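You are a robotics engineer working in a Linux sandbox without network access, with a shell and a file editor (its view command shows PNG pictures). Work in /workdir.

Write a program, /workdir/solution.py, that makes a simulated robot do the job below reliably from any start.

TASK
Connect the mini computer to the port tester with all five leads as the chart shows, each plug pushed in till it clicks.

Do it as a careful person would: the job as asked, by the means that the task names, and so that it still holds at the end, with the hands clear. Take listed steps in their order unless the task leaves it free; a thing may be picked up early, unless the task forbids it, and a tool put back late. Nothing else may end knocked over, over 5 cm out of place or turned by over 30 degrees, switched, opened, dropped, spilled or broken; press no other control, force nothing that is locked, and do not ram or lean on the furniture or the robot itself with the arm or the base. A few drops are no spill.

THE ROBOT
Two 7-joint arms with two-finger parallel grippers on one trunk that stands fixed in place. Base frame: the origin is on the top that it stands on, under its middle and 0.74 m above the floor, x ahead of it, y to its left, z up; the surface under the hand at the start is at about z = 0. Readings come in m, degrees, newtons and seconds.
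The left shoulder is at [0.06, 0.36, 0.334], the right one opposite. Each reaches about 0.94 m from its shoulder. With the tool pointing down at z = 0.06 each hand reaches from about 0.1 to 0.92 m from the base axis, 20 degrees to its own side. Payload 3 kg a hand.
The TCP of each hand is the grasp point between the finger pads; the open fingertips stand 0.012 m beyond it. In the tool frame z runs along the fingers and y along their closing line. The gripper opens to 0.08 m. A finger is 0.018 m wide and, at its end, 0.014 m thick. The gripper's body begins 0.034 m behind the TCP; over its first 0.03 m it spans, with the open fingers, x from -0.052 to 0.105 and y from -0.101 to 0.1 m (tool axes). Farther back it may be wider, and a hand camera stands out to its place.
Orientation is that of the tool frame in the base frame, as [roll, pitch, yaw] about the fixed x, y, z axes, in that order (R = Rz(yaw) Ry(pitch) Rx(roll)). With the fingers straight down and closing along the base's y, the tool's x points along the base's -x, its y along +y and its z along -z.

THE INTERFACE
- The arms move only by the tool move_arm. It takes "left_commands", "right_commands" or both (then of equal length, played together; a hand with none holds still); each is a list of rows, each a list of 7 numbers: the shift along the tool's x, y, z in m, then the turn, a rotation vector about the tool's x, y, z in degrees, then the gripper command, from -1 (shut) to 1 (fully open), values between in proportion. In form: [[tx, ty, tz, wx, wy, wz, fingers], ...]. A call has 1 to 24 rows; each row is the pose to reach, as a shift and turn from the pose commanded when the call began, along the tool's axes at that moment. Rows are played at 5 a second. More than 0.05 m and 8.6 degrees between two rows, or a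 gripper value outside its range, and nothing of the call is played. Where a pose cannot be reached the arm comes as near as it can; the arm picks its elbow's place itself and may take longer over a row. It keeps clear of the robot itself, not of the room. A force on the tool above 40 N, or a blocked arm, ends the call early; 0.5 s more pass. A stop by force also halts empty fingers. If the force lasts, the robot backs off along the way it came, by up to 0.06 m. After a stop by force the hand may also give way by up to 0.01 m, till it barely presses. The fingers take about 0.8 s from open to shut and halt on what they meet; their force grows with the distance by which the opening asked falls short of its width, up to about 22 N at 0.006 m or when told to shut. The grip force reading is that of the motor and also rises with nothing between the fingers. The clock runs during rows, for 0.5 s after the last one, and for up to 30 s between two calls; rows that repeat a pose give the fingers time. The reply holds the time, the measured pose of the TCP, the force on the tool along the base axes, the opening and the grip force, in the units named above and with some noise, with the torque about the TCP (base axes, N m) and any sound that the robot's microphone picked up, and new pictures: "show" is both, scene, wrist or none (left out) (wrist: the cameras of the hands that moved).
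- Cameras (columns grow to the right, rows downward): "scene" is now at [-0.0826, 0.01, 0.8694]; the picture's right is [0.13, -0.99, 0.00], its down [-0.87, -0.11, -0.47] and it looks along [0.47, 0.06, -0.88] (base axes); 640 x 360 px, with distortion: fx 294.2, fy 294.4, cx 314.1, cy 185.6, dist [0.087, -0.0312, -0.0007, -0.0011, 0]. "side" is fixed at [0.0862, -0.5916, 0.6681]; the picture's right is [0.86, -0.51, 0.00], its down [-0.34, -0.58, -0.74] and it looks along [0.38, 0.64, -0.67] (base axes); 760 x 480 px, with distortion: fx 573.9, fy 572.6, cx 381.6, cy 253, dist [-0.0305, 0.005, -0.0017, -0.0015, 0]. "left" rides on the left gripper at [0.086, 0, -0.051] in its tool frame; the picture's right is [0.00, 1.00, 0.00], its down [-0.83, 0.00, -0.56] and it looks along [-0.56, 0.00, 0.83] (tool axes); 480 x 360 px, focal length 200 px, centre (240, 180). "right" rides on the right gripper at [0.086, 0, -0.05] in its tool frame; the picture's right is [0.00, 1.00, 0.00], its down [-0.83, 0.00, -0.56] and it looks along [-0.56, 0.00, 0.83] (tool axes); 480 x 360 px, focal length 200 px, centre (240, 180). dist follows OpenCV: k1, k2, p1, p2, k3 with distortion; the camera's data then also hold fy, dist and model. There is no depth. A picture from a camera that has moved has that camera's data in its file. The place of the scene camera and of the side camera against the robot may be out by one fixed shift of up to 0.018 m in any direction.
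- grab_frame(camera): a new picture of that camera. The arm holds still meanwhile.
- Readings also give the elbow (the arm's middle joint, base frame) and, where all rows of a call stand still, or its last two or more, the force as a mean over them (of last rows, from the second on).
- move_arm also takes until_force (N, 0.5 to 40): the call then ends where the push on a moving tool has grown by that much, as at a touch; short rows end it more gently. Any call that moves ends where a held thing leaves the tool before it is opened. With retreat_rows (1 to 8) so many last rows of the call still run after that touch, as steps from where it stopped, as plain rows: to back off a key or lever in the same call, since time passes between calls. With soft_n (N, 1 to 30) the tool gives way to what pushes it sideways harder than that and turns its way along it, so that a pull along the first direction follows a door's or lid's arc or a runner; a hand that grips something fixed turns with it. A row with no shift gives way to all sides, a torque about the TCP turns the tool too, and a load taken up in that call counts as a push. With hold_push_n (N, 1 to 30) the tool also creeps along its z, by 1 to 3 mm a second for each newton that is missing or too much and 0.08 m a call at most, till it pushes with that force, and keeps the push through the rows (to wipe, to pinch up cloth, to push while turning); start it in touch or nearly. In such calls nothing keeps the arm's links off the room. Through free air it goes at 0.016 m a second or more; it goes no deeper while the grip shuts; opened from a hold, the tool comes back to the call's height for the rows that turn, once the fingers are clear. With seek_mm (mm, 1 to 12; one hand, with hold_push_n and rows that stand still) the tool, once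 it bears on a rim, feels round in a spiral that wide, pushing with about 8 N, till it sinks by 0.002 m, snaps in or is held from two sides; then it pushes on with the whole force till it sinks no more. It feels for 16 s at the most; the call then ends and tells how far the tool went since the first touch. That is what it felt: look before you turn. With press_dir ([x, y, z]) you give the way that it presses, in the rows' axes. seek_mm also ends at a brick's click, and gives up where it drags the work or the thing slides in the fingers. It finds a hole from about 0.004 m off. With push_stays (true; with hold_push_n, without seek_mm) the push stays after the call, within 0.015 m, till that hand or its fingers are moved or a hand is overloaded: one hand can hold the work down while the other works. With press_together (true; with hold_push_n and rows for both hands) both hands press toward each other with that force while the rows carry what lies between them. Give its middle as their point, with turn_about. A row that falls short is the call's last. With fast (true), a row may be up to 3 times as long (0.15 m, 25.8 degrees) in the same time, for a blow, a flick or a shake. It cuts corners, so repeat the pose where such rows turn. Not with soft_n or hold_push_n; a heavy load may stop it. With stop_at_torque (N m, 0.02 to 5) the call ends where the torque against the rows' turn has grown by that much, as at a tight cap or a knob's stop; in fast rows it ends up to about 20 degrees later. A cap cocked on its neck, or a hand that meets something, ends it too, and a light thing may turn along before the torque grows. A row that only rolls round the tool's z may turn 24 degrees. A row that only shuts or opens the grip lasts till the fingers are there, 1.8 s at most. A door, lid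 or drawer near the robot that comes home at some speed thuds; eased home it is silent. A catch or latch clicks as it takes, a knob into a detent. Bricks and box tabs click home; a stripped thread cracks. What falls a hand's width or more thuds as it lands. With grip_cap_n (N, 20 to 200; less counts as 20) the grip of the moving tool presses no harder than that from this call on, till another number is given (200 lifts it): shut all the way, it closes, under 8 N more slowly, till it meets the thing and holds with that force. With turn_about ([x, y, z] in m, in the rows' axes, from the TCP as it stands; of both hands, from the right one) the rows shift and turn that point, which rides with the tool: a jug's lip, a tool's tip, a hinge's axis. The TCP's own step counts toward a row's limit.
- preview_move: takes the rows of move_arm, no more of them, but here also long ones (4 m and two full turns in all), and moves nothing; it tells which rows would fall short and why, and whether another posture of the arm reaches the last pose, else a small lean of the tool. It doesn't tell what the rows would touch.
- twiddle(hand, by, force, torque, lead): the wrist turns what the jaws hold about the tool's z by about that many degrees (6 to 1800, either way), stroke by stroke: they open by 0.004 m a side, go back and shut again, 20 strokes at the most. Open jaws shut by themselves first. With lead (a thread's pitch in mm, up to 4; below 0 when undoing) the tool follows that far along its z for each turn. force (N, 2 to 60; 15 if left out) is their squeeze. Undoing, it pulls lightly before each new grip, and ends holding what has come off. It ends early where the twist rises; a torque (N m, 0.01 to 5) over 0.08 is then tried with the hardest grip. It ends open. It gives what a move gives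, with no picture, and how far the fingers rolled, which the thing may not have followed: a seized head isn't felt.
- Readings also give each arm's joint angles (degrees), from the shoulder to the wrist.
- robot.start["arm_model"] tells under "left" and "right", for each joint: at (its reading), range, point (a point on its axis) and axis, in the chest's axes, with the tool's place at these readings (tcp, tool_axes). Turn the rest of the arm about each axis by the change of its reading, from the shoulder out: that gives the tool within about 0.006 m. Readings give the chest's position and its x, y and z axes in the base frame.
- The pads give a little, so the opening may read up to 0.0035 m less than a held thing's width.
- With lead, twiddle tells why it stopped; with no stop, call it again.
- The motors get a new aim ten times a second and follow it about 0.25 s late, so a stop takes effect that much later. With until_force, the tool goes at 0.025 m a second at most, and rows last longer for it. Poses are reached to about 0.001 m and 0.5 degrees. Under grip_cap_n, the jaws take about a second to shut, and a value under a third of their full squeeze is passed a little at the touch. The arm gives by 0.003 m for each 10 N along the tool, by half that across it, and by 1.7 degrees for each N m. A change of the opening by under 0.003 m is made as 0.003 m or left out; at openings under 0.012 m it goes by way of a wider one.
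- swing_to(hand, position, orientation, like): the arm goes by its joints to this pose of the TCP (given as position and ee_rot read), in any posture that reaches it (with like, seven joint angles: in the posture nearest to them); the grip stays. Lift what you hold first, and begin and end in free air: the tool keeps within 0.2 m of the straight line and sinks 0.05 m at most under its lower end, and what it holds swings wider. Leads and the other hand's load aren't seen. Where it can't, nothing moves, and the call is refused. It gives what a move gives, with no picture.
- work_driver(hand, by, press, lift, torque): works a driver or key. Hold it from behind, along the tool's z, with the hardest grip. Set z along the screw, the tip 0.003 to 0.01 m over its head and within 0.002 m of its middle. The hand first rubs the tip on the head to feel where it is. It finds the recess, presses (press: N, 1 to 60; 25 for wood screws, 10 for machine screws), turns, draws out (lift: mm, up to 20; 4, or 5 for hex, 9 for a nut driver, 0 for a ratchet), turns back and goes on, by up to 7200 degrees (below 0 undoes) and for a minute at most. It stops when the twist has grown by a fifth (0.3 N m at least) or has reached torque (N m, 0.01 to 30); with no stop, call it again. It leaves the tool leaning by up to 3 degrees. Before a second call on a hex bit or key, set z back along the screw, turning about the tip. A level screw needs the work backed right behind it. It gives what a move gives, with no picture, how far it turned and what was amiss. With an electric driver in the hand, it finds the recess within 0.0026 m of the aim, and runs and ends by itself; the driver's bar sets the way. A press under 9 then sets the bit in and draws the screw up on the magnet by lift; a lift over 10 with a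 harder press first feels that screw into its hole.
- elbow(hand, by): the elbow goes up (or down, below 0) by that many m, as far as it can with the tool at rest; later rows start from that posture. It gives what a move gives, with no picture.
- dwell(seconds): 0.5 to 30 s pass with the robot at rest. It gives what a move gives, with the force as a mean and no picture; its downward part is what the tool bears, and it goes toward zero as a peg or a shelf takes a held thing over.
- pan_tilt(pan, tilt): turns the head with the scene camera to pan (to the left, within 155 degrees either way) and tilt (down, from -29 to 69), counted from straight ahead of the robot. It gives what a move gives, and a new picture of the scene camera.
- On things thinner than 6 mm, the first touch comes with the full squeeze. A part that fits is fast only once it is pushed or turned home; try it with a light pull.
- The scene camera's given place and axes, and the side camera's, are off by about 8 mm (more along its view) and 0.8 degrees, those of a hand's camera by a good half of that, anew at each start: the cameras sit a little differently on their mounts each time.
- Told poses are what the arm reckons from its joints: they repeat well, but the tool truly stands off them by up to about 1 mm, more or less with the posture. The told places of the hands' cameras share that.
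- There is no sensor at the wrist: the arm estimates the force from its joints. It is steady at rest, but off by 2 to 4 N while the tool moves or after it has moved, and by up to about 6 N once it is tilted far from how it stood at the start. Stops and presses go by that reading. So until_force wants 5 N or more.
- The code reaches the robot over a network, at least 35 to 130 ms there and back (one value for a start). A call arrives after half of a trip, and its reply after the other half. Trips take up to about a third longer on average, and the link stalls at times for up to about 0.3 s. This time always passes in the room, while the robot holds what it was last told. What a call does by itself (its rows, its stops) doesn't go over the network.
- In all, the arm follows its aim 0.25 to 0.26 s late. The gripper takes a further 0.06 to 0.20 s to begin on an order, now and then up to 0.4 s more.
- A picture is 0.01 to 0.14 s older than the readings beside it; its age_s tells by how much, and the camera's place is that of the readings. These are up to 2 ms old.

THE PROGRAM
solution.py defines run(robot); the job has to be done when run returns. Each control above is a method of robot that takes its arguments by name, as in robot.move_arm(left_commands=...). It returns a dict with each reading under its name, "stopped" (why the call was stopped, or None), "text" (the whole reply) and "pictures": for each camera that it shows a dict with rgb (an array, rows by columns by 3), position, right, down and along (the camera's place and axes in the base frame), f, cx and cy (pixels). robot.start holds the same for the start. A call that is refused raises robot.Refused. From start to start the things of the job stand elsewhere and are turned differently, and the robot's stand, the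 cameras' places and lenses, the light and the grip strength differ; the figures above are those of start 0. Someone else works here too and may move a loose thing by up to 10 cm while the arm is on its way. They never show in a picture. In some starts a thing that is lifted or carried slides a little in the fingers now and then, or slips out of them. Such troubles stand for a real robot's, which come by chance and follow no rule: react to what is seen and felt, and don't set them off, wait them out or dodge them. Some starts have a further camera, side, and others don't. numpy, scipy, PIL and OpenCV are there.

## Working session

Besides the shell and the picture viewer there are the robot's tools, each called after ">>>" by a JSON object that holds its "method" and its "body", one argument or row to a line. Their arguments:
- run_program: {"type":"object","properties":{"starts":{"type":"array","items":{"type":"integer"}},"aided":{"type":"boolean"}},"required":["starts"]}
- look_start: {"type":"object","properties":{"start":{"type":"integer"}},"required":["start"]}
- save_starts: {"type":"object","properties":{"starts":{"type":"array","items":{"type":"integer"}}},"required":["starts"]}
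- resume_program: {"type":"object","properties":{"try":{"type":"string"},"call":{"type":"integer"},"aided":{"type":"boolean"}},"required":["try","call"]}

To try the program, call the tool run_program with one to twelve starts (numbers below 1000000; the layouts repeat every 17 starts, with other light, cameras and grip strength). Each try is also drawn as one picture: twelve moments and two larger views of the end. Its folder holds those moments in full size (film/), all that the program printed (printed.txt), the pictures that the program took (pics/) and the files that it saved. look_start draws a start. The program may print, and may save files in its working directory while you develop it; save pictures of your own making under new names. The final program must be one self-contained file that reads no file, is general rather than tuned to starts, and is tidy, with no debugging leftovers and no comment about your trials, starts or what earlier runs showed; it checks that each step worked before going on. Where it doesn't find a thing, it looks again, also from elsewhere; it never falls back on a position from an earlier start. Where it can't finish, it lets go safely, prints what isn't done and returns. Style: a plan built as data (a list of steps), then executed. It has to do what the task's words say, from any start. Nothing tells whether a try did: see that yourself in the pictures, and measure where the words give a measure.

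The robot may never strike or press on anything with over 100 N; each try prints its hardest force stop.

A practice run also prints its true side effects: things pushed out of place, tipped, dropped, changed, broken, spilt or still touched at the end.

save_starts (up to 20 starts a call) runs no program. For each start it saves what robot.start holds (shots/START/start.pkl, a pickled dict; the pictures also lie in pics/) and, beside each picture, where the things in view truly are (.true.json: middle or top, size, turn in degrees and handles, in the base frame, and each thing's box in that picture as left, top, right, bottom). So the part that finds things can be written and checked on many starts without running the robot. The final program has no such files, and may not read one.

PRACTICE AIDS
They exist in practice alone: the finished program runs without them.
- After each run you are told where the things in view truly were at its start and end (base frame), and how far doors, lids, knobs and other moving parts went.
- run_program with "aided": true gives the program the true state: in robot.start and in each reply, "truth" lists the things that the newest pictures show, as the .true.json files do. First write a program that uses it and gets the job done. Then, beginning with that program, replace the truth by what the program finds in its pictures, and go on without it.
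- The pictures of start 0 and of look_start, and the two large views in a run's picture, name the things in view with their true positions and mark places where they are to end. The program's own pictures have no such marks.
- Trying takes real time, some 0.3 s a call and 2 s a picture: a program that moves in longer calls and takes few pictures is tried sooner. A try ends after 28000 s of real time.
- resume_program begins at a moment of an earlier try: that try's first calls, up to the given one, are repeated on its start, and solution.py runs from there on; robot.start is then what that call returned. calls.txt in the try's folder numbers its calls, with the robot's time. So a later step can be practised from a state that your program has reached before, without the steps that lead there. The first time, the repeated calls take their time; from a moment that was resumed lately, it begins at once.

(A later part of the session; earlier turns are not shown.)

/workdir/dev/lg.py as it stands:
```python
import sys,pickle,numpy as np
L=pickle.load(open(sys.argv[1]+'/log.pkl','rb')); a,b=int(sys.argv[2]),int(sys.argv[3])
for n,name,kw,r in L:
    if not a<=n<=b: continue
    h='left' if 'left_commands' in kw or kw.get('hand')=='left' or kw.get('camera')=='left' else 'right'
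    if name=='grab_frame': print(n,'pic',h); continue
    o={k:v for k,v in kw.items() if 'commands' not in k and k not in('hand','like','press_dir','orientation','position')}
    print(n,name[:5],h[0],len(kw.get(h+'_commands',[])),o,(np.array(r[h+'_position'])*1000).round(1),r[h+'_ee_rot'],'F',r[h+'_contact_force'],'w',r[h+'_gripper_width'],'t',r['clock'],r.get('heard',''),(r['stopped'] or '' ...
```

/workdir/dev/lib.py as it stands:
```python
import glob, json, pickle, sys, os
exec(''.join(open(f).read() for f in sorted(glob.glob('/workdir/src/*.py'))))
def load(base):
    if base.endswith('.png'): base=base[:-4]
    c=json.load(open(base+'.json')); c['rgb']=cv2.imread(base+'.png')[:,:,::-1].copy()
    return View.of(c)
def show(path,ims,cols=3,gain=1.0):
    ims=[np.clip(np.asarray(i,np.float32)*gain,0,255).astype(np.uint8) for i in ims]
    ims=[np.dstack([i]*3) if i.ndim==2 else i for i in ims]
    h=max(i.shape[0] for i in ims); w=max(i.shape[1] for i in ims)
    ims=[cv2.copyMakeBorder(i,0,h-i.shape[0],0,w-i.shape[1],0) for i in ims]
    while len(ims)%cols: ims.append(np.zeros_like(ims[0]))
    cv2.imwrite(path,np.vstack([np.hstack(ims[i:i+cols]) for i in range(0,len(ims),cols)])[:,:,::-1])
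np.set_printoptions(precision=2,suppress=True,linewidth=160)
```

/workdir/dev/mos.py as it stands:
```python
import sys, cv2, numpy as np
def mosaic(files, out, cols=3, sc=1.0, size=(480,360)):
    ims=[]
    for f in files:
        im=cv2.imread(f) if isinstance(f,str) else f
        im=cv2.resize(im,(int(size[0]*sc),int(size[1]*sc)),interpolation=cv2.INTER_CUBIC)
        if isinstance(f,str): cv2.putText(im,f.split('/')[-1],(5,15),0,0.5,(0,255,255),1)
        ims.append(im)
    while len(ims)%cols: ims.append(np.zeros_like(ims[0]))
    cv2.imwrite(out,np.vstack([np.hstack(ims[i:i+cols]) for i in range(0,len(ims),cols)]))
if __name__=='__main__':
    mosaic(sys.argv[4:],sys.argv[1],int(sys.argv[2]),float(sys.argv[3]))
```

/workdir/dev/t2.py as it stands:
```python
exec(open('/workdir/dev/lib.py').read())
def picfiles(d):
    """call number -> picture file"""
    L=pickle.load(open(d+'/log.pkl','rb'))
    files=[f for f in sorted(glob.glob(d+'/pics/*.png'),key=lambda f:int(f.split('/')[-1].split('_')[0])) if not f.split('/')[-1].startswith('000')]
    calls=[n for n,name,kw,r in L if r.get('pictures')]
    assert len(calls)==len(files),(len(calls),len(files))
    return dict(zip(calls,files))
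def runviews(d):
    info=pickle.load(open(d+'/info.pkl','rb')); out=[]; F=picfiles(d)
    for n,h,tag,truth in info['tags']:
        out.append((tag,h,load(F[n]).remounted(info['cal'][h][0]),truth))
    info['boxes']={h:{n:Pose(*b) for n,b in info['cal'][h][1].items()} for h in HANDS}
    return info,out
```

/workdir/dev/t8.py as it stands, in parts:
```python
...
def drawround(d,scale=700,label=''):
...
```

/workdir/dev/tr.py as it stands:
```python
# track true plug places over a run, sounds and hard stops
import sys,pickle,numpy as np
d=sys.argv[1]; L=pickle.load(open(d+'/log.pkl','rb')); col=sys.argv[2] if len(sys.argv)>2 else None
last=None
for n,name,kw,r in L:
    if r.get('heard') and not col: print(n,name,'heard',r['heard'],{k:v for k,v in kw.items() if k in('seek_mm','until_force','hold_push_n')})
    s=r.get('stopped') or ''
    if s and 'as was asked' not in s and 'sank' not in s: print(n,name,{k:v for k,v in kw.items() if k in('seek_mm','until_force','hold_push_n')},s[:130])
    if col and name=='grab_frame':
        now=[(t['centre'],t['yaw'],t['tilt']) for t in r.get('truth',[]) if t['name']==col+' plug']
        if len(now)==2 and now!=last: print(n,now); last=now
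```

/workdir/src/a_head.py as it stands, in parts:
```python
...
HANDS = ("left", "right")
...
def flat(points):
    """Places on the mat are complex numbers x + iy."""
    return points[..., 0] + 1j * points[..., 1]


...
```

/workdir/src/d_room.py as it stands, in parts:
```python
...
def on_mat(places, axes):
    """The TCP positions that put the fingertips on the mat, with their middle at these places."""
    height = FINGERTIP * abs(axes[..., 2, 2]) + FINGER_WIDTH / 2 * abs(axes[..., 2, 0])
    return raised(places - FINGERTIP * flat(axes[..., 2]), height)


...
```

View /workdir/v/a.png

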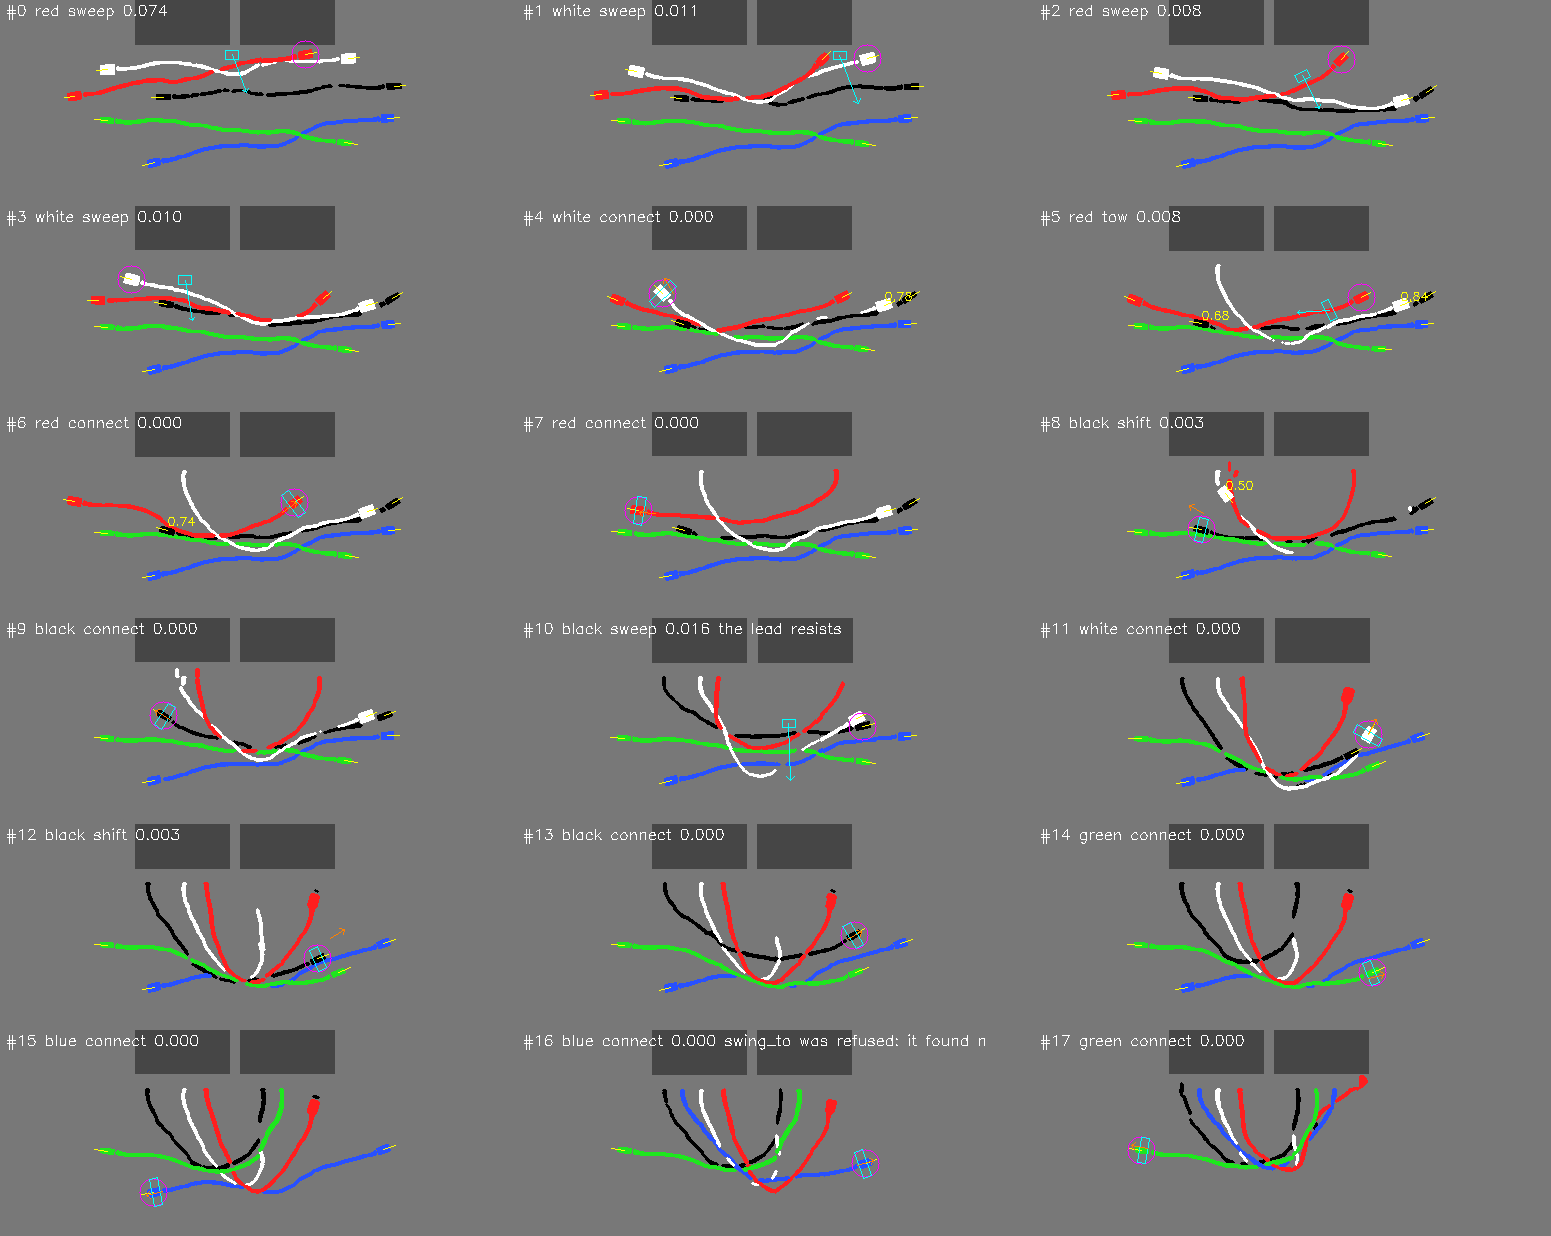

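```bash
cd /workdir; f(){ python dev/lg.py runs/009_start$1 $2 $3 $4 | cut -c1-${5:-215}; echo; }; f 51 54 59; f 53 285 288; f 58 224 229; f 58 377 379; python - <<'E'
import pickle,glob,numpy as np
exec(open('/workdir/dev/lib.py').read())
H=[]
for d in sorted(glob.glob('runs/009_*')):
    L=pickle.load(open(d+'/log.pkl','rb'))
    for i,(n,name,kw,r) in enumerate(L):
        if name=='move_arm' and kw.get('until_force')==6 and L[i-1][2].get('until_force')==8 and r['stopped']:
            h='left' if 'left_commands' in kw else 'right'
            R=Rotation.from_euler('xyz',r[h+'_ee_rot'],degrees=True).as_matrix(); z=r[h+'_position'][2]-on_mat(0j,R)[2]
            if z<0.01 and r[h+'_position'][2]<0.025:
                nx=L[i+1][3]
                H.append(('limit' in r['stopped'],z*1000,r[h+'_contact_force'][2],(nx[h+'_position'][2]-r[h+'_position'][2])*1000,nx[h+'_contact_force'][2],np.degrees(np.arccos(-R[2,2])),r[h+'_gripper_width']*1000,h=='left'))
H=np.array(H); print(len(H)); print(H[H[:,0]==1]); g=H[(H[:,0]==0)&(H[:,1]<2)]; print(np.percentile(g,[0,10,50,90,100],axis=0))
E
```

```text
54 move_ r 3 {} [361.5 160.3  59.8] [179.7, -32.0, 0.1] F [-0.7, -1.1, 2.5] w 0.0 t 91.1    
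55 move_ r 8 {'until_force': 8} [360.9 161.4  28.9] [-179.8, -31.9, 0.2] F [0.7, -0.1, 1.9] w 0.0 t 93.2    
56 move_ r 12 {'until_force': 6} [359.5 161.4  15.2] [-179.8, -31.8, -0.2] F [0.0, -1.7, 3.7] w 0.0099 t 95.7  in row 10 (right hand): the force on the tool passed its limit at 40 N (the readings are from after th  
57 move_ r 2 {} [359.4 161.   16.4] [-179.9, -31.9, -0.2] F [0.2, -0.9, 2.4] w 0.0 t 96.6    
58 move_ r 9 {'until_force': 9} [325.5 184.4  16.2] [-179.8, -31.9, -0.2] F [0.6, -1.0, 1.4] w 0.0 t 99.1    
59 move_ r 3 {} [325.2 184.4 115.1] [-179.8, -31.8, -0.1] F [2.1, -0.9, 2.1] w 0.0 t 100.2    

285 move_ r 8 {'until_force': 8} [261.2 158.3  26.7] [-180.0, 12.0, -91.2] F [-0.2, -1.2, 1.7] w 0.032 t 503.4    
286 move_ r 12 {'until_force': 6} [262.1 157.8  13.6] [-180.0, 12.0, -91.2] F [-0.8, 0.3, 1.9] w 0.032 t 505.8  in row 10 (right hand): the force on the tool passed its limit at 40 N (the readings are from after th 
287 move_ r 2 {} [261.9 157.7  14.5] [-180.0, 12.0, -91.2] F [-1.2, -0.2, 0.6] w 0.032 t 506.8    
288 move_ r 2 {} [261.9 157.7  14.4] [-180.0, 12.0, -91.2] F [-1.3, -0.2, 0.5] w 0.0152 t 508.2    

224 move_ l 8 {'until_force': 8} [305.8 -27.9  26.2] [179.9, 0.1, 0.2] F [0.7, 0.5, 0.2] w 0.0 t 422.7    
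225 move_ l 12 {'until_force': 6} [305.6 -27.9  12.5] [179.9, 0.1, 0.2] F [-0.9, 3.2, -0.4] w 0.0 t 425.1  in row 9 (left hand): the force on the tool passed its limit at 40 N (the readings are from after the   
226 move_ l 2 {} [305.5 -27.8  13.6] [179.9, 0.1, 0.2] F [-0.4, 2.9, 0.1] w 0.0 t 426.1    
227 move_ l 13 {'until_force': 9} [243.7 -29.1  13.9] [179.8, 0.0, 0.3] F [5.5, 0.4, -0.4] w 0.0001 t 429.4    
228 move_ l 12 {'until_force': 9} [208.4 -29.1  13.2] [179.9, 0.1, 0.1] F [1.3, 2.3, -1.1] w 0.0 t 431.9 pop in row 9 (left hand): the force on the tool changed by as much as was asked; the commanded pose now li  
229 move_ l 3 {} [209.1 -30.6 114.3] [180.0, 0.3, 0.2] F [-0.6, 1.0, 0.7] w 0.0 t 433.2    

377 move_ r 8 {'until_force': 8} [273.5 314.2  28.3] [-180.0, 11.8, -98.7] F [0.2, -0.8, 1.0] w 0.0262 t 731.2    
378 move_ r 12 {'until_force': 6} [272.8 313.8  13.8] [-179.9, 11.7, -98.7] F [0.6, 1.1, 1.5] w 0.0262 t 733.5  in row 9 (right hand): the force on the tool passed its limit at 40 N (the readings are from after the 
379 move_ r 2 {} [272.8 313.9  13.9] [-180.0, 11.7, -98.7] F [0.5, 1.1, 1.5] w 0.0262 t 734.6    

143
[[ 1.    0.26  3.7   1.2   2.4  31.8   9.9   0.  ]
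 [ 1.   -0.01  1.9   0.9   0.6  12.   32.    0.  ]
 [ 1.    1.05  0.4   1.2  -0.7  20.    0.    0.  ]
 [ 1.    0.23  0.7   0.8   0.   20.2   0.    1.  ]
 [ 1.    0.48 -0.4   1.1   0.1   0.14  0.    1.  ]
 [ 1.    0.5  -0.6   0.   -0.9  11.9  27.2   1.  ]
 [ 1.    0.22  1.5   0.1   1.5  11.7  26.2   0.  ]
 [ 1.    0.64  0.2   0.6  -2.5  20.1   0.    0.  ]
 [ 1.    0.66  0.5  -0.2   0.8  31.7   0.    0.  ]
 [ 1.    1.    1.4   0.7   0.1  11.9  32.4   0.  ]]
[[ 0.   -0.2  -1.4  -0.1  -2.1   0.    0.    0.  ]
 [ 0.    0.02 -0.34  0.   -0.64  0.2   0.    0.  ]
 [ 0.    0.37  0.9   0.    0.7  12.   26.1   0.  ]
 [ 0.    0.73  2.84  1.1   2.3  32.   35.64  1.  ]
 [ 0.    1.79  8.    1.4   4.2  32.2  36.3   1.  ]]
```

```bash
cd /workdir; f(){ python dev/lg.py runs/009_start$1 $2 $3 $4 | cut -c1-${5:-200}; echo; }; f 65 424 426; f 65 484 488; f 59 366 368;  f 59 463 465; f 59 496 503; python - <<'E'
import pickle,glob,numpy as np
exec(open('/workdir/dev/lib.py').read())
for d in sorted(glob.glob('runs/009_*')):
    info=pickle.load(open(d+'/info.pkl','rb')); L={x[0]:x for x in pickle.load(open(d+'/log.pkl','rb'))}
    for n,t in info['notes']:
        if 'refused' in t:
            r=[r for r in info['rounds'] if r['n']<n][-1]; k=r['steps'][0][1]; p,R=k['pose']
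            prev=[L[m] for m in range(n-3,n) if m in L and L[m][1]!='grab_frame'][-1][3]
            print(d[-2:],n,r['n'],k['arm'],p.round(3),'head %d lean %d'%(np.degrees(np.angle(flat(R[:,1])))-90,np.degrees(np.arccos(-R[2,2]))),[ (prev[h+'_position'],prev[h+'_joint angles']) for h in HANDS if prev[h+'_position'][2]<0.5])
E
```

```text
424 move_ r 2 {} [194.  190.4  19. ] [179.8, 0.4, -104.1] F [-1.3, -0.2, 6.9] w 0.0141 t 749.5    
425 move_ r 8 {} [174.  198.4  67.1] [-180.0, 0.2, -94.0] F [-1.2, -1.6, -0.1] w 0.0 t 751.0  in row 5 (right hand): the held thing left the tool; the commanded pose is now the measured one  
426 move_ r 18 {'until_force': 6} [173.7 197.8  18. ] [-180.0, 0.2, -94.0] F [-1.8, -0.5, 0.7] w 0.0 t 755.2    

484 move_ r 2 {} [150.6 148.3  15.5] [179.8, 12.3, -63.9] F [-0.2, -1.0, -0.6] w 0.0102 t 857.2    
485 move_ r 20 {} [155.  151.   71.3] [179.7, 11.9, -66.9] F [-1.9, -2.6, 1.0] w 0.0 t 858.7  in row 5 (right hand): the held thing left the tool; the commanded pose is now the measured one  
486 move_ r 4 {} [150.1 148.7  35.4] [-180.0, 12.4, -64.2] F [-1.3, -1.6, 0.9] w 0.0 t 860.1    
487 move_ r 9 {'until_force': 6} [150.2 148.1  25.1] [-180.0, 12.4, -64.2] F [-0.7, -1.8, 2.1] w 0.0 t 861.8  in row 6 (right hand): the force on the tool changed by as much as was asked; the commande
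488 move_ r 3 {} [150.3 148.2 115. ] [-180.0, 12.5, -64.3] F [-1.1, -1.8, 0.7] w 0.0 t 863.0    

366 move_ r 2 {} [230.5 139.1  17.2] [-179.8, 0.0, -94.4] F [1.8, -0.1, 3.3] w 0.0191 t 665.7    
367 move_ r 7 {} [197.4 153.7  62.2] [-179.8, -0.1, -84.5] F [1.2, -0.6, 1.2] w 0.0 t 667.3  in row 6 (right hand): the held thing left the tool; the commanded pose is now the measured one  
368 move_ r 17 {'until_force': 6} [197.3 153.6  23.1] [-179.8, 0.0, -84.6] F [0.7, 0.4, 1.5] w 0.0 t 671.0  in row 15 (right hand): the force on the tool changed by as much as was asked; the commanded

463 move_ r 2 {} [288.2 208.6  16.2] [179.9, 0.0, -74.4] F [0.5, -0.8, 1.9] w 0.0139 t 848.1    
464 move_ r 7 {} [307.4 216.3  70.5] [-179.9, 0.2, -85.7] F [-1.1, -0.1, -1.3] w 0.0 t 849.5  in row 5 (right hand): the held thing left the tool; the commanded pose is now the measured one  
465 move_ r 20 {'until_force': 6} [307.1 216.2  25.3] [180.0, 0.2, -85.7] F [-0.5, -0.1, 2.2] w 0.0 t 853.5  in row 17 (right hand): the force on the tool changed by as much as was asked; the commande

496 move_ r 2 {} [268.8  -0.6  13. ] [180.0, -0.3, 22.3] F [-0.1, -1.2, -0.1] w 0.0023 t 907.0    
497 move_ r 1 {} [269.2  -1.2  23.3] [-179.9, -0.3, 22.3] F [0.3, 0.3, 0.3] w 0.0023 t 907.8    
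498 move_ r 19 {'until_force': 9} [272.3 -94.4  22.9] [180.0, -0.3, 22.3] F [0.7, 1.1, 0.7] w 0.0023 t 912.2    
499 move_ r 2 {} [272.2 -94.3  22.8] [-179.9, -0.3, 22.3] F [0.6, 0.9, 0.7] w 0.0132 t 913.3    
500 move_ r 3 {} [274.5 -95.6 113.3] [-179.7, -0.6, 22.6] F [9.6, -0.8, -6.4] w 0.0132 t 914.8    
501 elbow r 0 {'by': 0.2} [274.3 -95.5 113.4] [-179.8, -0.5, 22.6] F [8.4, -0.6, -5.5] w 0.0132 t 915.7    
502 move_ r 3 {} [271.4 -94.1 201.9] [-179.9, -0.4, 22.4] F [0.8, 0.4, -1.5] w 0.0132 t 916.8 pop   
503 swing r 0 {} [ 389.5 -199.7  249.3] [-180.0, -25.1, -179.9] F [0.1, 0.5, 0.2] w 0.0132 t 922.1    

54 219 217 right [0.15 0.22 0.01] head 0 lean 31 []
57 308 306 right [0.34 0.38 0.01] head -180 lean 31 [([0.3906, -0.2001, 0.2492], [43.9, -11.8, -22.0, 141.6, 5.4, 72.4, 20.8])]
58 363 344 left [ 0.24 -0.18  0.01] head -71 lean 11 []
65 299 297 right [0.22 0.33 0.01] head -180 lean 0 []
65 309 307 right [0.2  0.32 0.01] head -215 lean 20 [([0.3436, 0.2, 0.2516], [55.0, 25.9, 2.5, 93.9, 20.5, 75.0, 49.6])]
65 315 314 right [0.21 0.34 0.01] head -180 lean 0 [([0.3421, -0.1998, 0.2518], [37.2, -19.3, -12.8, 149.2, 6.5, 72.5, 22.4])]
65 321 320 right [0.2  0.31 0.01] head -200 lean 20 [([0.3421, 0.2003, 0.2504], [55.2, 26.0, 2.5, 93.9, 20.6, 75.0, 49.7])]
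```

```bash
cd /workdir; for s in 1 5 7 9 10 15; do python dev/tr.py runs/008_start$s | grep -v heard | cut -c1-100; done; python dev/lg.py runs/009_start58 357 366 j | cut -c1-200; ls runs/009_start58/pics | tail -4; ls runs/009_start59/pics | sed -n '100,108p'; python - <<'E'
import glob,sys
sys.path.insert(0,'dev')
from mos import mosaic
key=lambda f:int(f.split('/')[-1].split('_')[0])
a=sorted(glob.glob('runs/009_start58/pics/*.png'),key=key)[-4:]
b=sorted(glob.glob('runs/009_start59/pics/*.png'),key=key)[-6:-1]
mosaic(a+b,'v/a.png',3,1.1)
E
```

```text
82 move_arm {} stopped in row 12 (left hand): the arm was blocked (forearm on something outside); th
83 swing_to {} stopped (left hand): the arm was blocked; the commanded pose is now the measured one
84 move_arm {} stopped in row 2 (left hand): the arm was blocked (forearm on something outside); the
125 move_arm {'until_force': 9} stopped in row 5 (right hand): the force on the tool passed its limi
176 move_arm {} stopped in row 11 (left hand): the arm was blocked (forearm on something outside); t
196 move_arm {} stopped in row 1 (left hand): the force on the tool passed its limit at 40 N (the re
152 move_arm {'until_force': 9} stopped in row 11 (left hand): the arm was blocked (arm near the rob
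312 move_arm {'until_force': 9} stopped in row 7 (left hand): the force on the tool passed its limit
357 elbow l 0 {'by': 0.2} [419.2 -97.1 114.9] [179.5, 10.8, 179.8] F [-0.2, 2.3, 0.1] w 0.0211 t 702.2    [71.7, 24.1, -18.4, 125.1, -3.9, 26.1, 58.4]
358 move_ l 7 {} [ 389.4 -199.8  250.6] [-180.0, -24.9, 180.0] F [-1.7, 0.3, 0.1] w 0.0211 t 704.2    [56.9, 31.1, -4.0, 85.5, 22.1, 79.9, 46.2]
359 pic left
360 move_ l 12 {} [390.9 199.1 249.3] [-180.0, -25.3, 180.0] F [-1.8, 1.0, -0.5] w 0.0211 t 707.4    [38.0, -11.0, -16.2, 141.2, 6.8, 72.9, 19.3]
361 pic left
362 swing l 0 {} [359.4 400.  550.6] [-179.9, 0.0, 180.0] F [1.2, 2.1, -0.4] w 0.0211 t 710.2    [-9.1, -42.8, 0.8, 124.7, 0.7, 98.1, -8.4]
364 move_ r 12 {} [ 391.8 -199.9  249.7] [-179.9, -24.9, -180.0] F [0.8, -0.7, 0.9] w 0.0211 t 713.4    [-0.4, -11.4, 21.5, 141.0, 12.8, 73.9, 13.7]
365 elbow r 0 {'by': 0.2} [ 391.7 -199.9  249.8] [-179.9, -24.9, -180.0] F [0.9, -0.8, 0.8] w 0.0211 t 714.3    [-0.4, -11.4, 21.5, 141.0, 12.8, 73.9, 13.6]
366 pic right
443_right.json
443_right.png
445_right.json
445_right.png
261_right.png
264_right.json
264_right.png
279_right.json
279_right.png
281_right.json
281_right.png
283_right.json
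283_right.png
```

View /workdir/v/a.png

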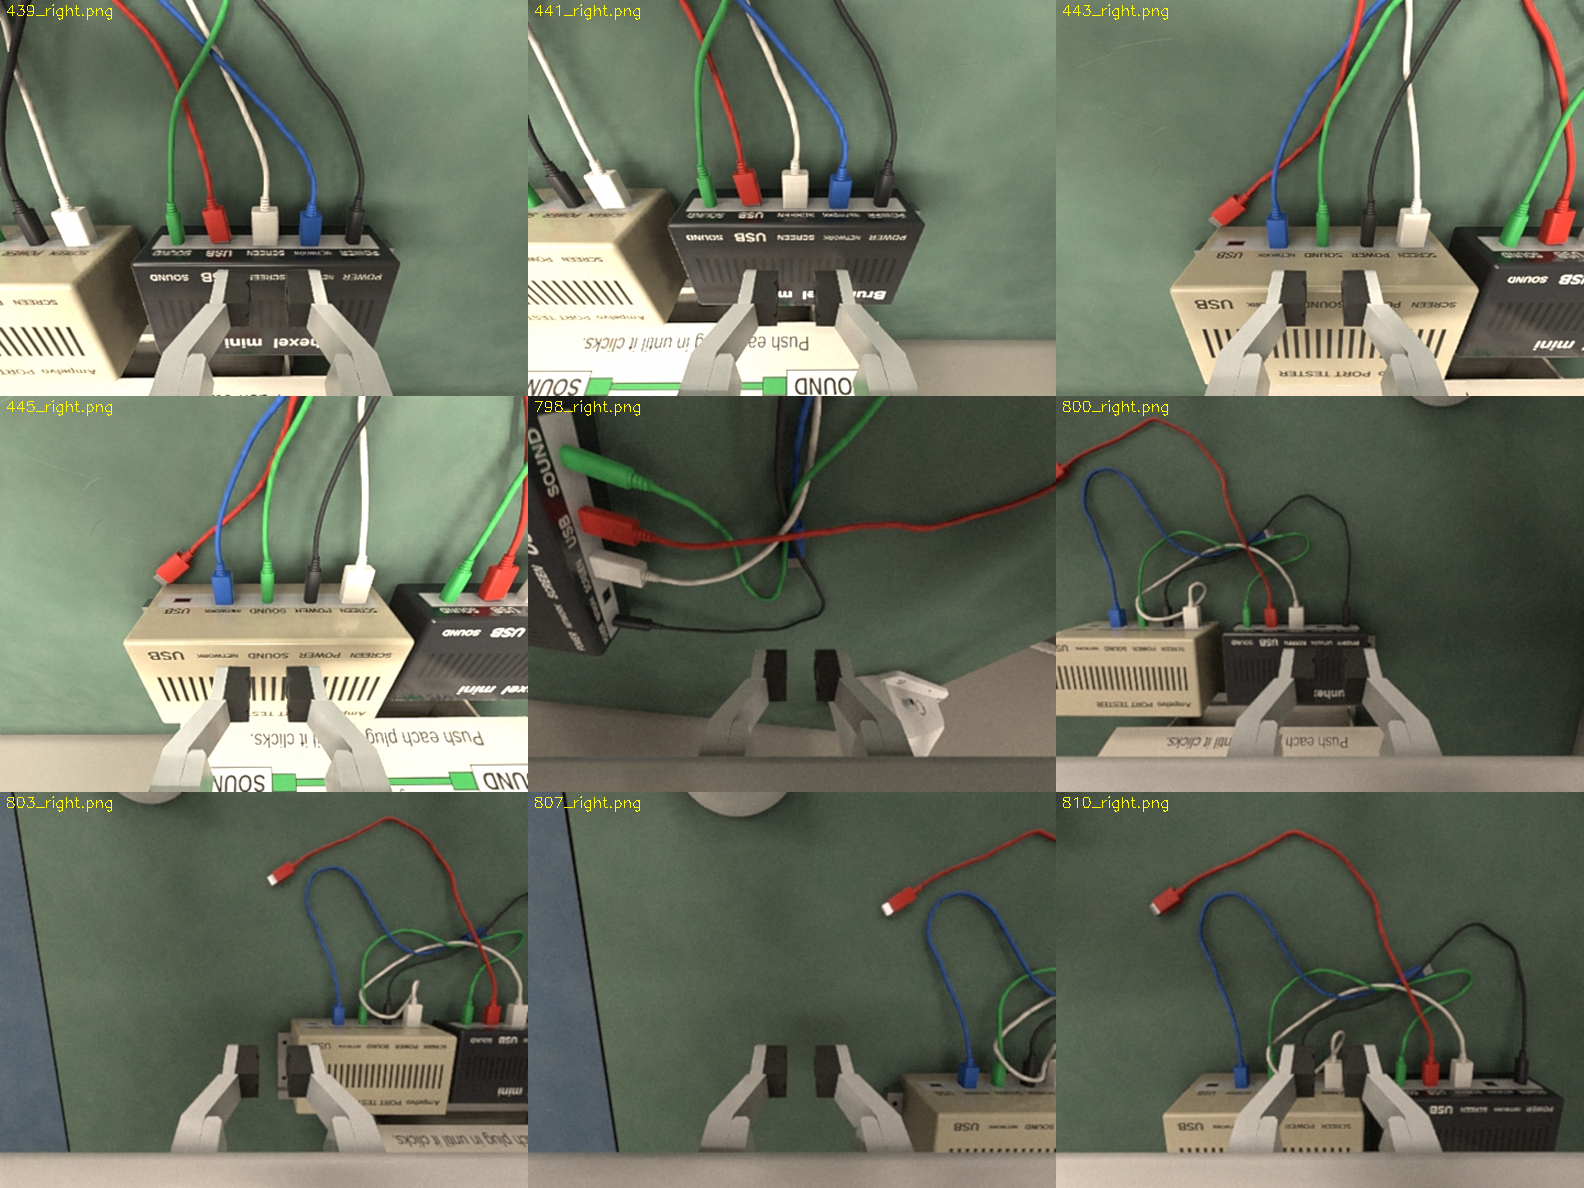

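```bash
cd /workdir; python - <<'E'
import sys
__name__='x'
exec(open('/workdir/dev/t8.py').read())
R=pickle.load(open('runs/009_start59/info.pkl','rb'))['rounds']
show('v/a.png',[drawround(R[i],470,'#%d'%i) for i in (0,1,2,3,8,10,11,12,13,15,17,19,20,21,22,24,25,26)],3)
E
```

```text
(no output)
```

View /workdir/v/a.png

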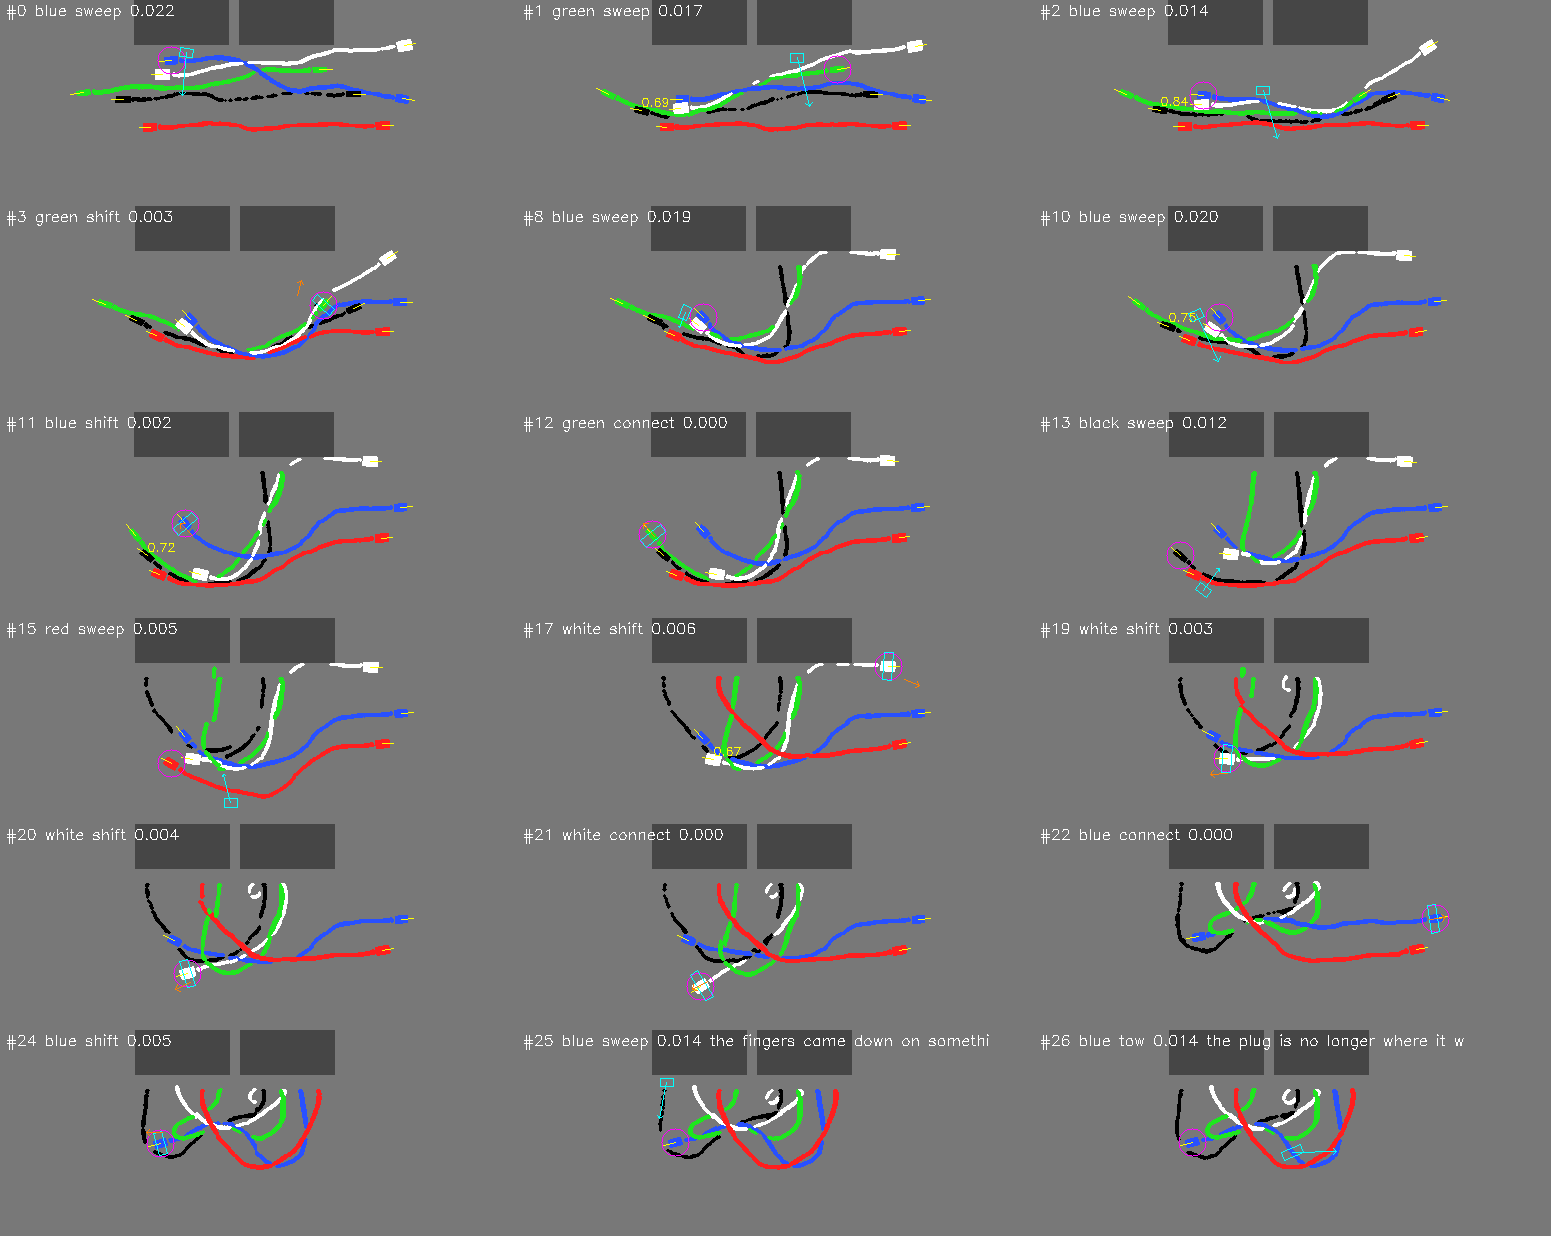

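```bash
cd /workdir; python dev/tr.py runs/009_start59 white | grep '\[' | tail -7; python - <<'E'
import pickle
L=pickle.load(open('runs/009_start51/log.pkl','rb')); last=None
for n,name,kw,r in L:
    if n>140: break
    for t in r.get('truth',[]) if name=='grab_frame' else []:
        if t['name']=='red plug' and t['centre'][1]>0.1 and (t['centre'],t['yaw'])!=last: last=(t['centre'],t['yaw']); print(n,last,t['foot_top_z'])
E
python dev/lg.py runs/009_start51 122 129 | cut -c1-170;python dev/lg.py runs/009_start51 296 299 | cut -c1-250; python dev/lg.py runs/009_start58 247 260 | cut -c1-260; head -12 runs/009_start65/printed.txt; python - <<'E'
import sys
__name__='x'
exec(open('/workdir/dev/t8.py').read())
R=pickle.load(open('runs/009_start65/info.pkl','rb'))['rounds']; Q=pickle.load(open('runs/009_start57/info.pkl','rb'))['rounds']
show('v/a.png',[drawround(R[i],470,'#%d'%i) for i in (0,1,2,3,4,5,7,8,9,11,16,23)]+[drawround(Q[i],470,'57#%d'%i) for i in (15,17,19,20,21,25)],3)
E
```

```text
332 [([0.229, 0.139, 0.01], 17.0, 90), ([0.393, -0.292, 0.006], 160.0, 90)]
354 [([0.23, 0.141, 0.007], 175.0, 94), ([0.426, 0.011, 0.03], -90.0, 91)]
371 [([0.211, 0.152, 0.007], -163.0, 96), ([0.426, 0.011, 0.03], -90.0, 90)]
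389 [([0.184, 0.159, 0.007], -149.0, 94), ([0.426, 0.011, 0.03], -90.0, 90)]
410 [([0.426, 0.162, 0.03], 90.0, 90), ([0.426, 0.011, 0.03], -90.0, 90)]
431 [([0.426, 0.162, 0.03], 90.0, 90), ([0.426, 0.01, 0.03], -90.0, 90)]
505 [([0.426, 0.162, 0.03], 90.0, 90), ([0.426, 0.011, 0.03], -91.0, 90)]
4 ([0.401, 0.218, 0.009], -57.0) [0.0, 0.017]
43 ([0.401, 0.221, 0.008], -64.0) [0.0, 0.017]
65 ([0.378, 0.23, 0.008], -65.0) [0.0, 0.016]
80 ([0.379, 0.245, 0.008], 113.0) [0.0, 0.017]
98 ([0.354, 0.225, 0.014], -94.0) [0.002, 0.027]
115 ([0.354, 0.224, 0.014], -89.0) [0.002, 0.026]
130 ([0.36, 0.213, 0.008], -73.0) [0.0, 0.016]
122 move_ r 4 {} [356.  225.8 114.9] [-179.9, 0.2, -169.4] F [0.6, 0.2, 0.4] w 0.0262 t 212.6    
123 move_ r 3 {} [356.2 224.4  61.4] [179.8, 0.0, -169.4] F [0.8, 0.0, 0.0] w 0.0262 t 213.8    
124 move_ r 8 {'until_force': 8} [356.4 224.8  30.5] [179.8, -0.1, -168.9] F [1.7, 0.8, 0.5] w 0.0262 t 216.0    
125 move_ r 10 {'until_force': 6} [356.6 224.7  16.6] [-179.7, 0.0, -169.4] F [1.2, 0.1, 0.3] w 0.0262 t 218.5    
126 move_ r 2 {} [356.7 224.6  16.5] [-179.7, 0.0, -169.4] F [1.1, -0.1, 0.4] w 0.0084 t 219.7    
127 move_ r 2 {} [356.7 224.6  16.5] [-179.7, 0.0, -169.4] F [1.3, 0.0, 0.5] w 0.0156 t 220.9    
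128 move_ r 3 {} [355.6 224.  114.9] [-179.7, 0.0, -169.4] F [1.4, 0.4, 1.3] w 0.0156 t 222.1    
129 move_ r 6 {} [390.3 200.3 250.3] [179.9, -24.9, -179.9] F [-0.1, 1.3, 1.1] w 0.0156 t 223.8    
296 move_ r 12 {'until_force': 6} [409.  162.4  39.4] [179.8, 12.1, 179.9] F [-1.5, -0.6, 1.0] w 0.0194 t 531.8  in row 12 (right hand): the force on the tool changed by as much as was asked; the commanded pose now   
297 move_ r 5 {'hold_push_n': 27, 'seek_mm': 4} [414.3 161.7  41.5] [-179.8, 10.1, -178.4] F [3.8, 1.9, -1.4] w 0.0194 t 537.1  in row 5 (right hand): it sank and bears again, or is held from two sides; the commanded pose is now t [[0.0054, -0.0009, 
298 move_ r 15 {'hold_push_n': 30} [421.6 162.7  39.5] [-179.4, 8.9, -178.5] F [-30.1, -4.7, 2.7] w 0.0194 t 540.7 snap   
299 move_ r 2 {} [421.5 162.6  39.5] [-179.4, 8.9, -178.6] F [-1.2, 0.3, -0.2] w 0.0262 t 542.2    
247 move_ l 12 {'until_force': 6} [410.5   9.1  40.1] [-180.0, 12.1, -179.8] F [0.8, 1.5, 1.5] w 0.0193 t 468.9  in row 12 (left hand): the force on the tool changed by as much as was asked; the commanded pose now l  
248 move_ l 5 {'hold_push_n': 27, 'seek_mm': 4} [415.1  11.   41.7] [179.8, 8.5, 179.1] F [0.4, 0.9, -0.7] w 0.0193 t 480.2  in row 5 (left hand): it sank and bears again, or is held from two sides; the commanded pose is now th [[0.0037, 0.0018, 0.0013]] 
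249 move_ l 15 {'hold_push_n': 30} [415.9  10.9  41.4] [179.5, 7.8, 178.6] F [-28.9, 3.8, 5.7] w 0.0193 t 483.8    
250 move_ l 6 {'until_force': 15} [413.5  10.6  41.3] [179.6, 8.6, 179.2] F [-2.7, 0.5, 0.8] w 0.0193 t 486.0  in row 6 (left hand): the force on the tool changed by as much as was asked; the commanded pose now li  
251 move_ l 6 {'until_force': 15} [397.4   9.1  40.3] [-179.9, 11.5, -180.0] F [0.6, 2.1, 1.4] w 0.0193 t 487.8    
252 move_ l 10 {'until_force': 6} [410.5   9.   39.2] [-179.9, 12.5, 180.0] F [0.8, 1.9, 0.7] w 0.0193 t 490.4    
253 move_ l 5 {'hold_push_n': 27, 'seek_mm': 7} [416.   10.7  40.3] [179.6, 10.1, 178.9] F [-1.7, 1.9, -1.0] w 0.0193 t 498.8  in row 5 (left hand): it sank and bears again, or is held from two sides; the commanded pose is now th [[0.0046, 0.0014, 0.0008]] 
254 move_ l 15 {'hold_push_n': 30} [416.5  10.6  40.1] [179.2, 9.5, 178.5] F [-31.2, 5.3, 6.9] w 0.0193 t 502.4    
255 move_ l 6 {'until_force': 15} [413.9  10.6  40. ] [179.4, 10.1, 178.8] F [-4.6, 3.2, 1.2] w 0.0193 t 504.5  in row 6 (left hand): the force on the tool changed by as much as was asked; the commanded pose now li  
256 move_ l 6 {'until_force': 15} [398.1   9.2  40. ] [-179.9, 11.7, -179.9] F [1.6, 0.3, -1.1] w 0.0193 t 506.4    
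257 move_ l 9 {'until_force': 6} [411.    8.5  38.8] [-179.9, 12.2, -179.9] F [-0.2, -0.8, -0.9] w 0.0193 t 508.8    
258 move_ l 5 {'hold_push_n': 27, 'seek_mm': 10} [417.4  10.2  38.7] [179.4, 11.3, 179.4] F [3.2, 1.0, -1.2] w 0.0193 t 514.2  in row 5 (left hand): it sank and bears again, or is held from two sides; the commanded pose is now th [[0.0064, 0.0022, 0.0001]] 
259 move_ l 15 {'hold_push_n': 30} [420.6  10.4  37.8] [179.0, 10.7, 179.1] F [-29.5, 6.6, 4.7] w 0.0193 t 517.8 snap   
260 move_ l 2 {} [420.5  10.3  37.8] [179.0, 10.8, 179.1] F [1.3, 2.3, 0.3] w 0.0263 t 519.3    
#0 c29 blue>t [360. -99.] h-79 s1.29 sweep 0.026 
#1 c47 green>c [338. 248.] h78 s1.30 sweep 0.011 
#2 c63 red>c [335. 152.] h70 s1.26 sweep 0.010 
#3 c80 blue>t [298. -99.] h-60 s1.29 sweep 0.020 
#4 c101 green>c [276. 277.] h72 s1.29 shift 0.004 
#5 c119 blue>t [271. -96.] h-35 s1.28 shift 0.004 
#6 c134 blue>t [295. -69.] h-13 s1.28 connect 0.000 
#7 c156 red>c [262. 175.] h55 s0.91 tow 0.022 other
Trying again, as the fingers came down on something.
#8 c172 red>c [262. 175.] h56 s0.94 sweep 0.019 
Trying again, as the lead resists.
#9 c186 red>c [260. 180.] h72 s1.26 sweep 0.014 
```

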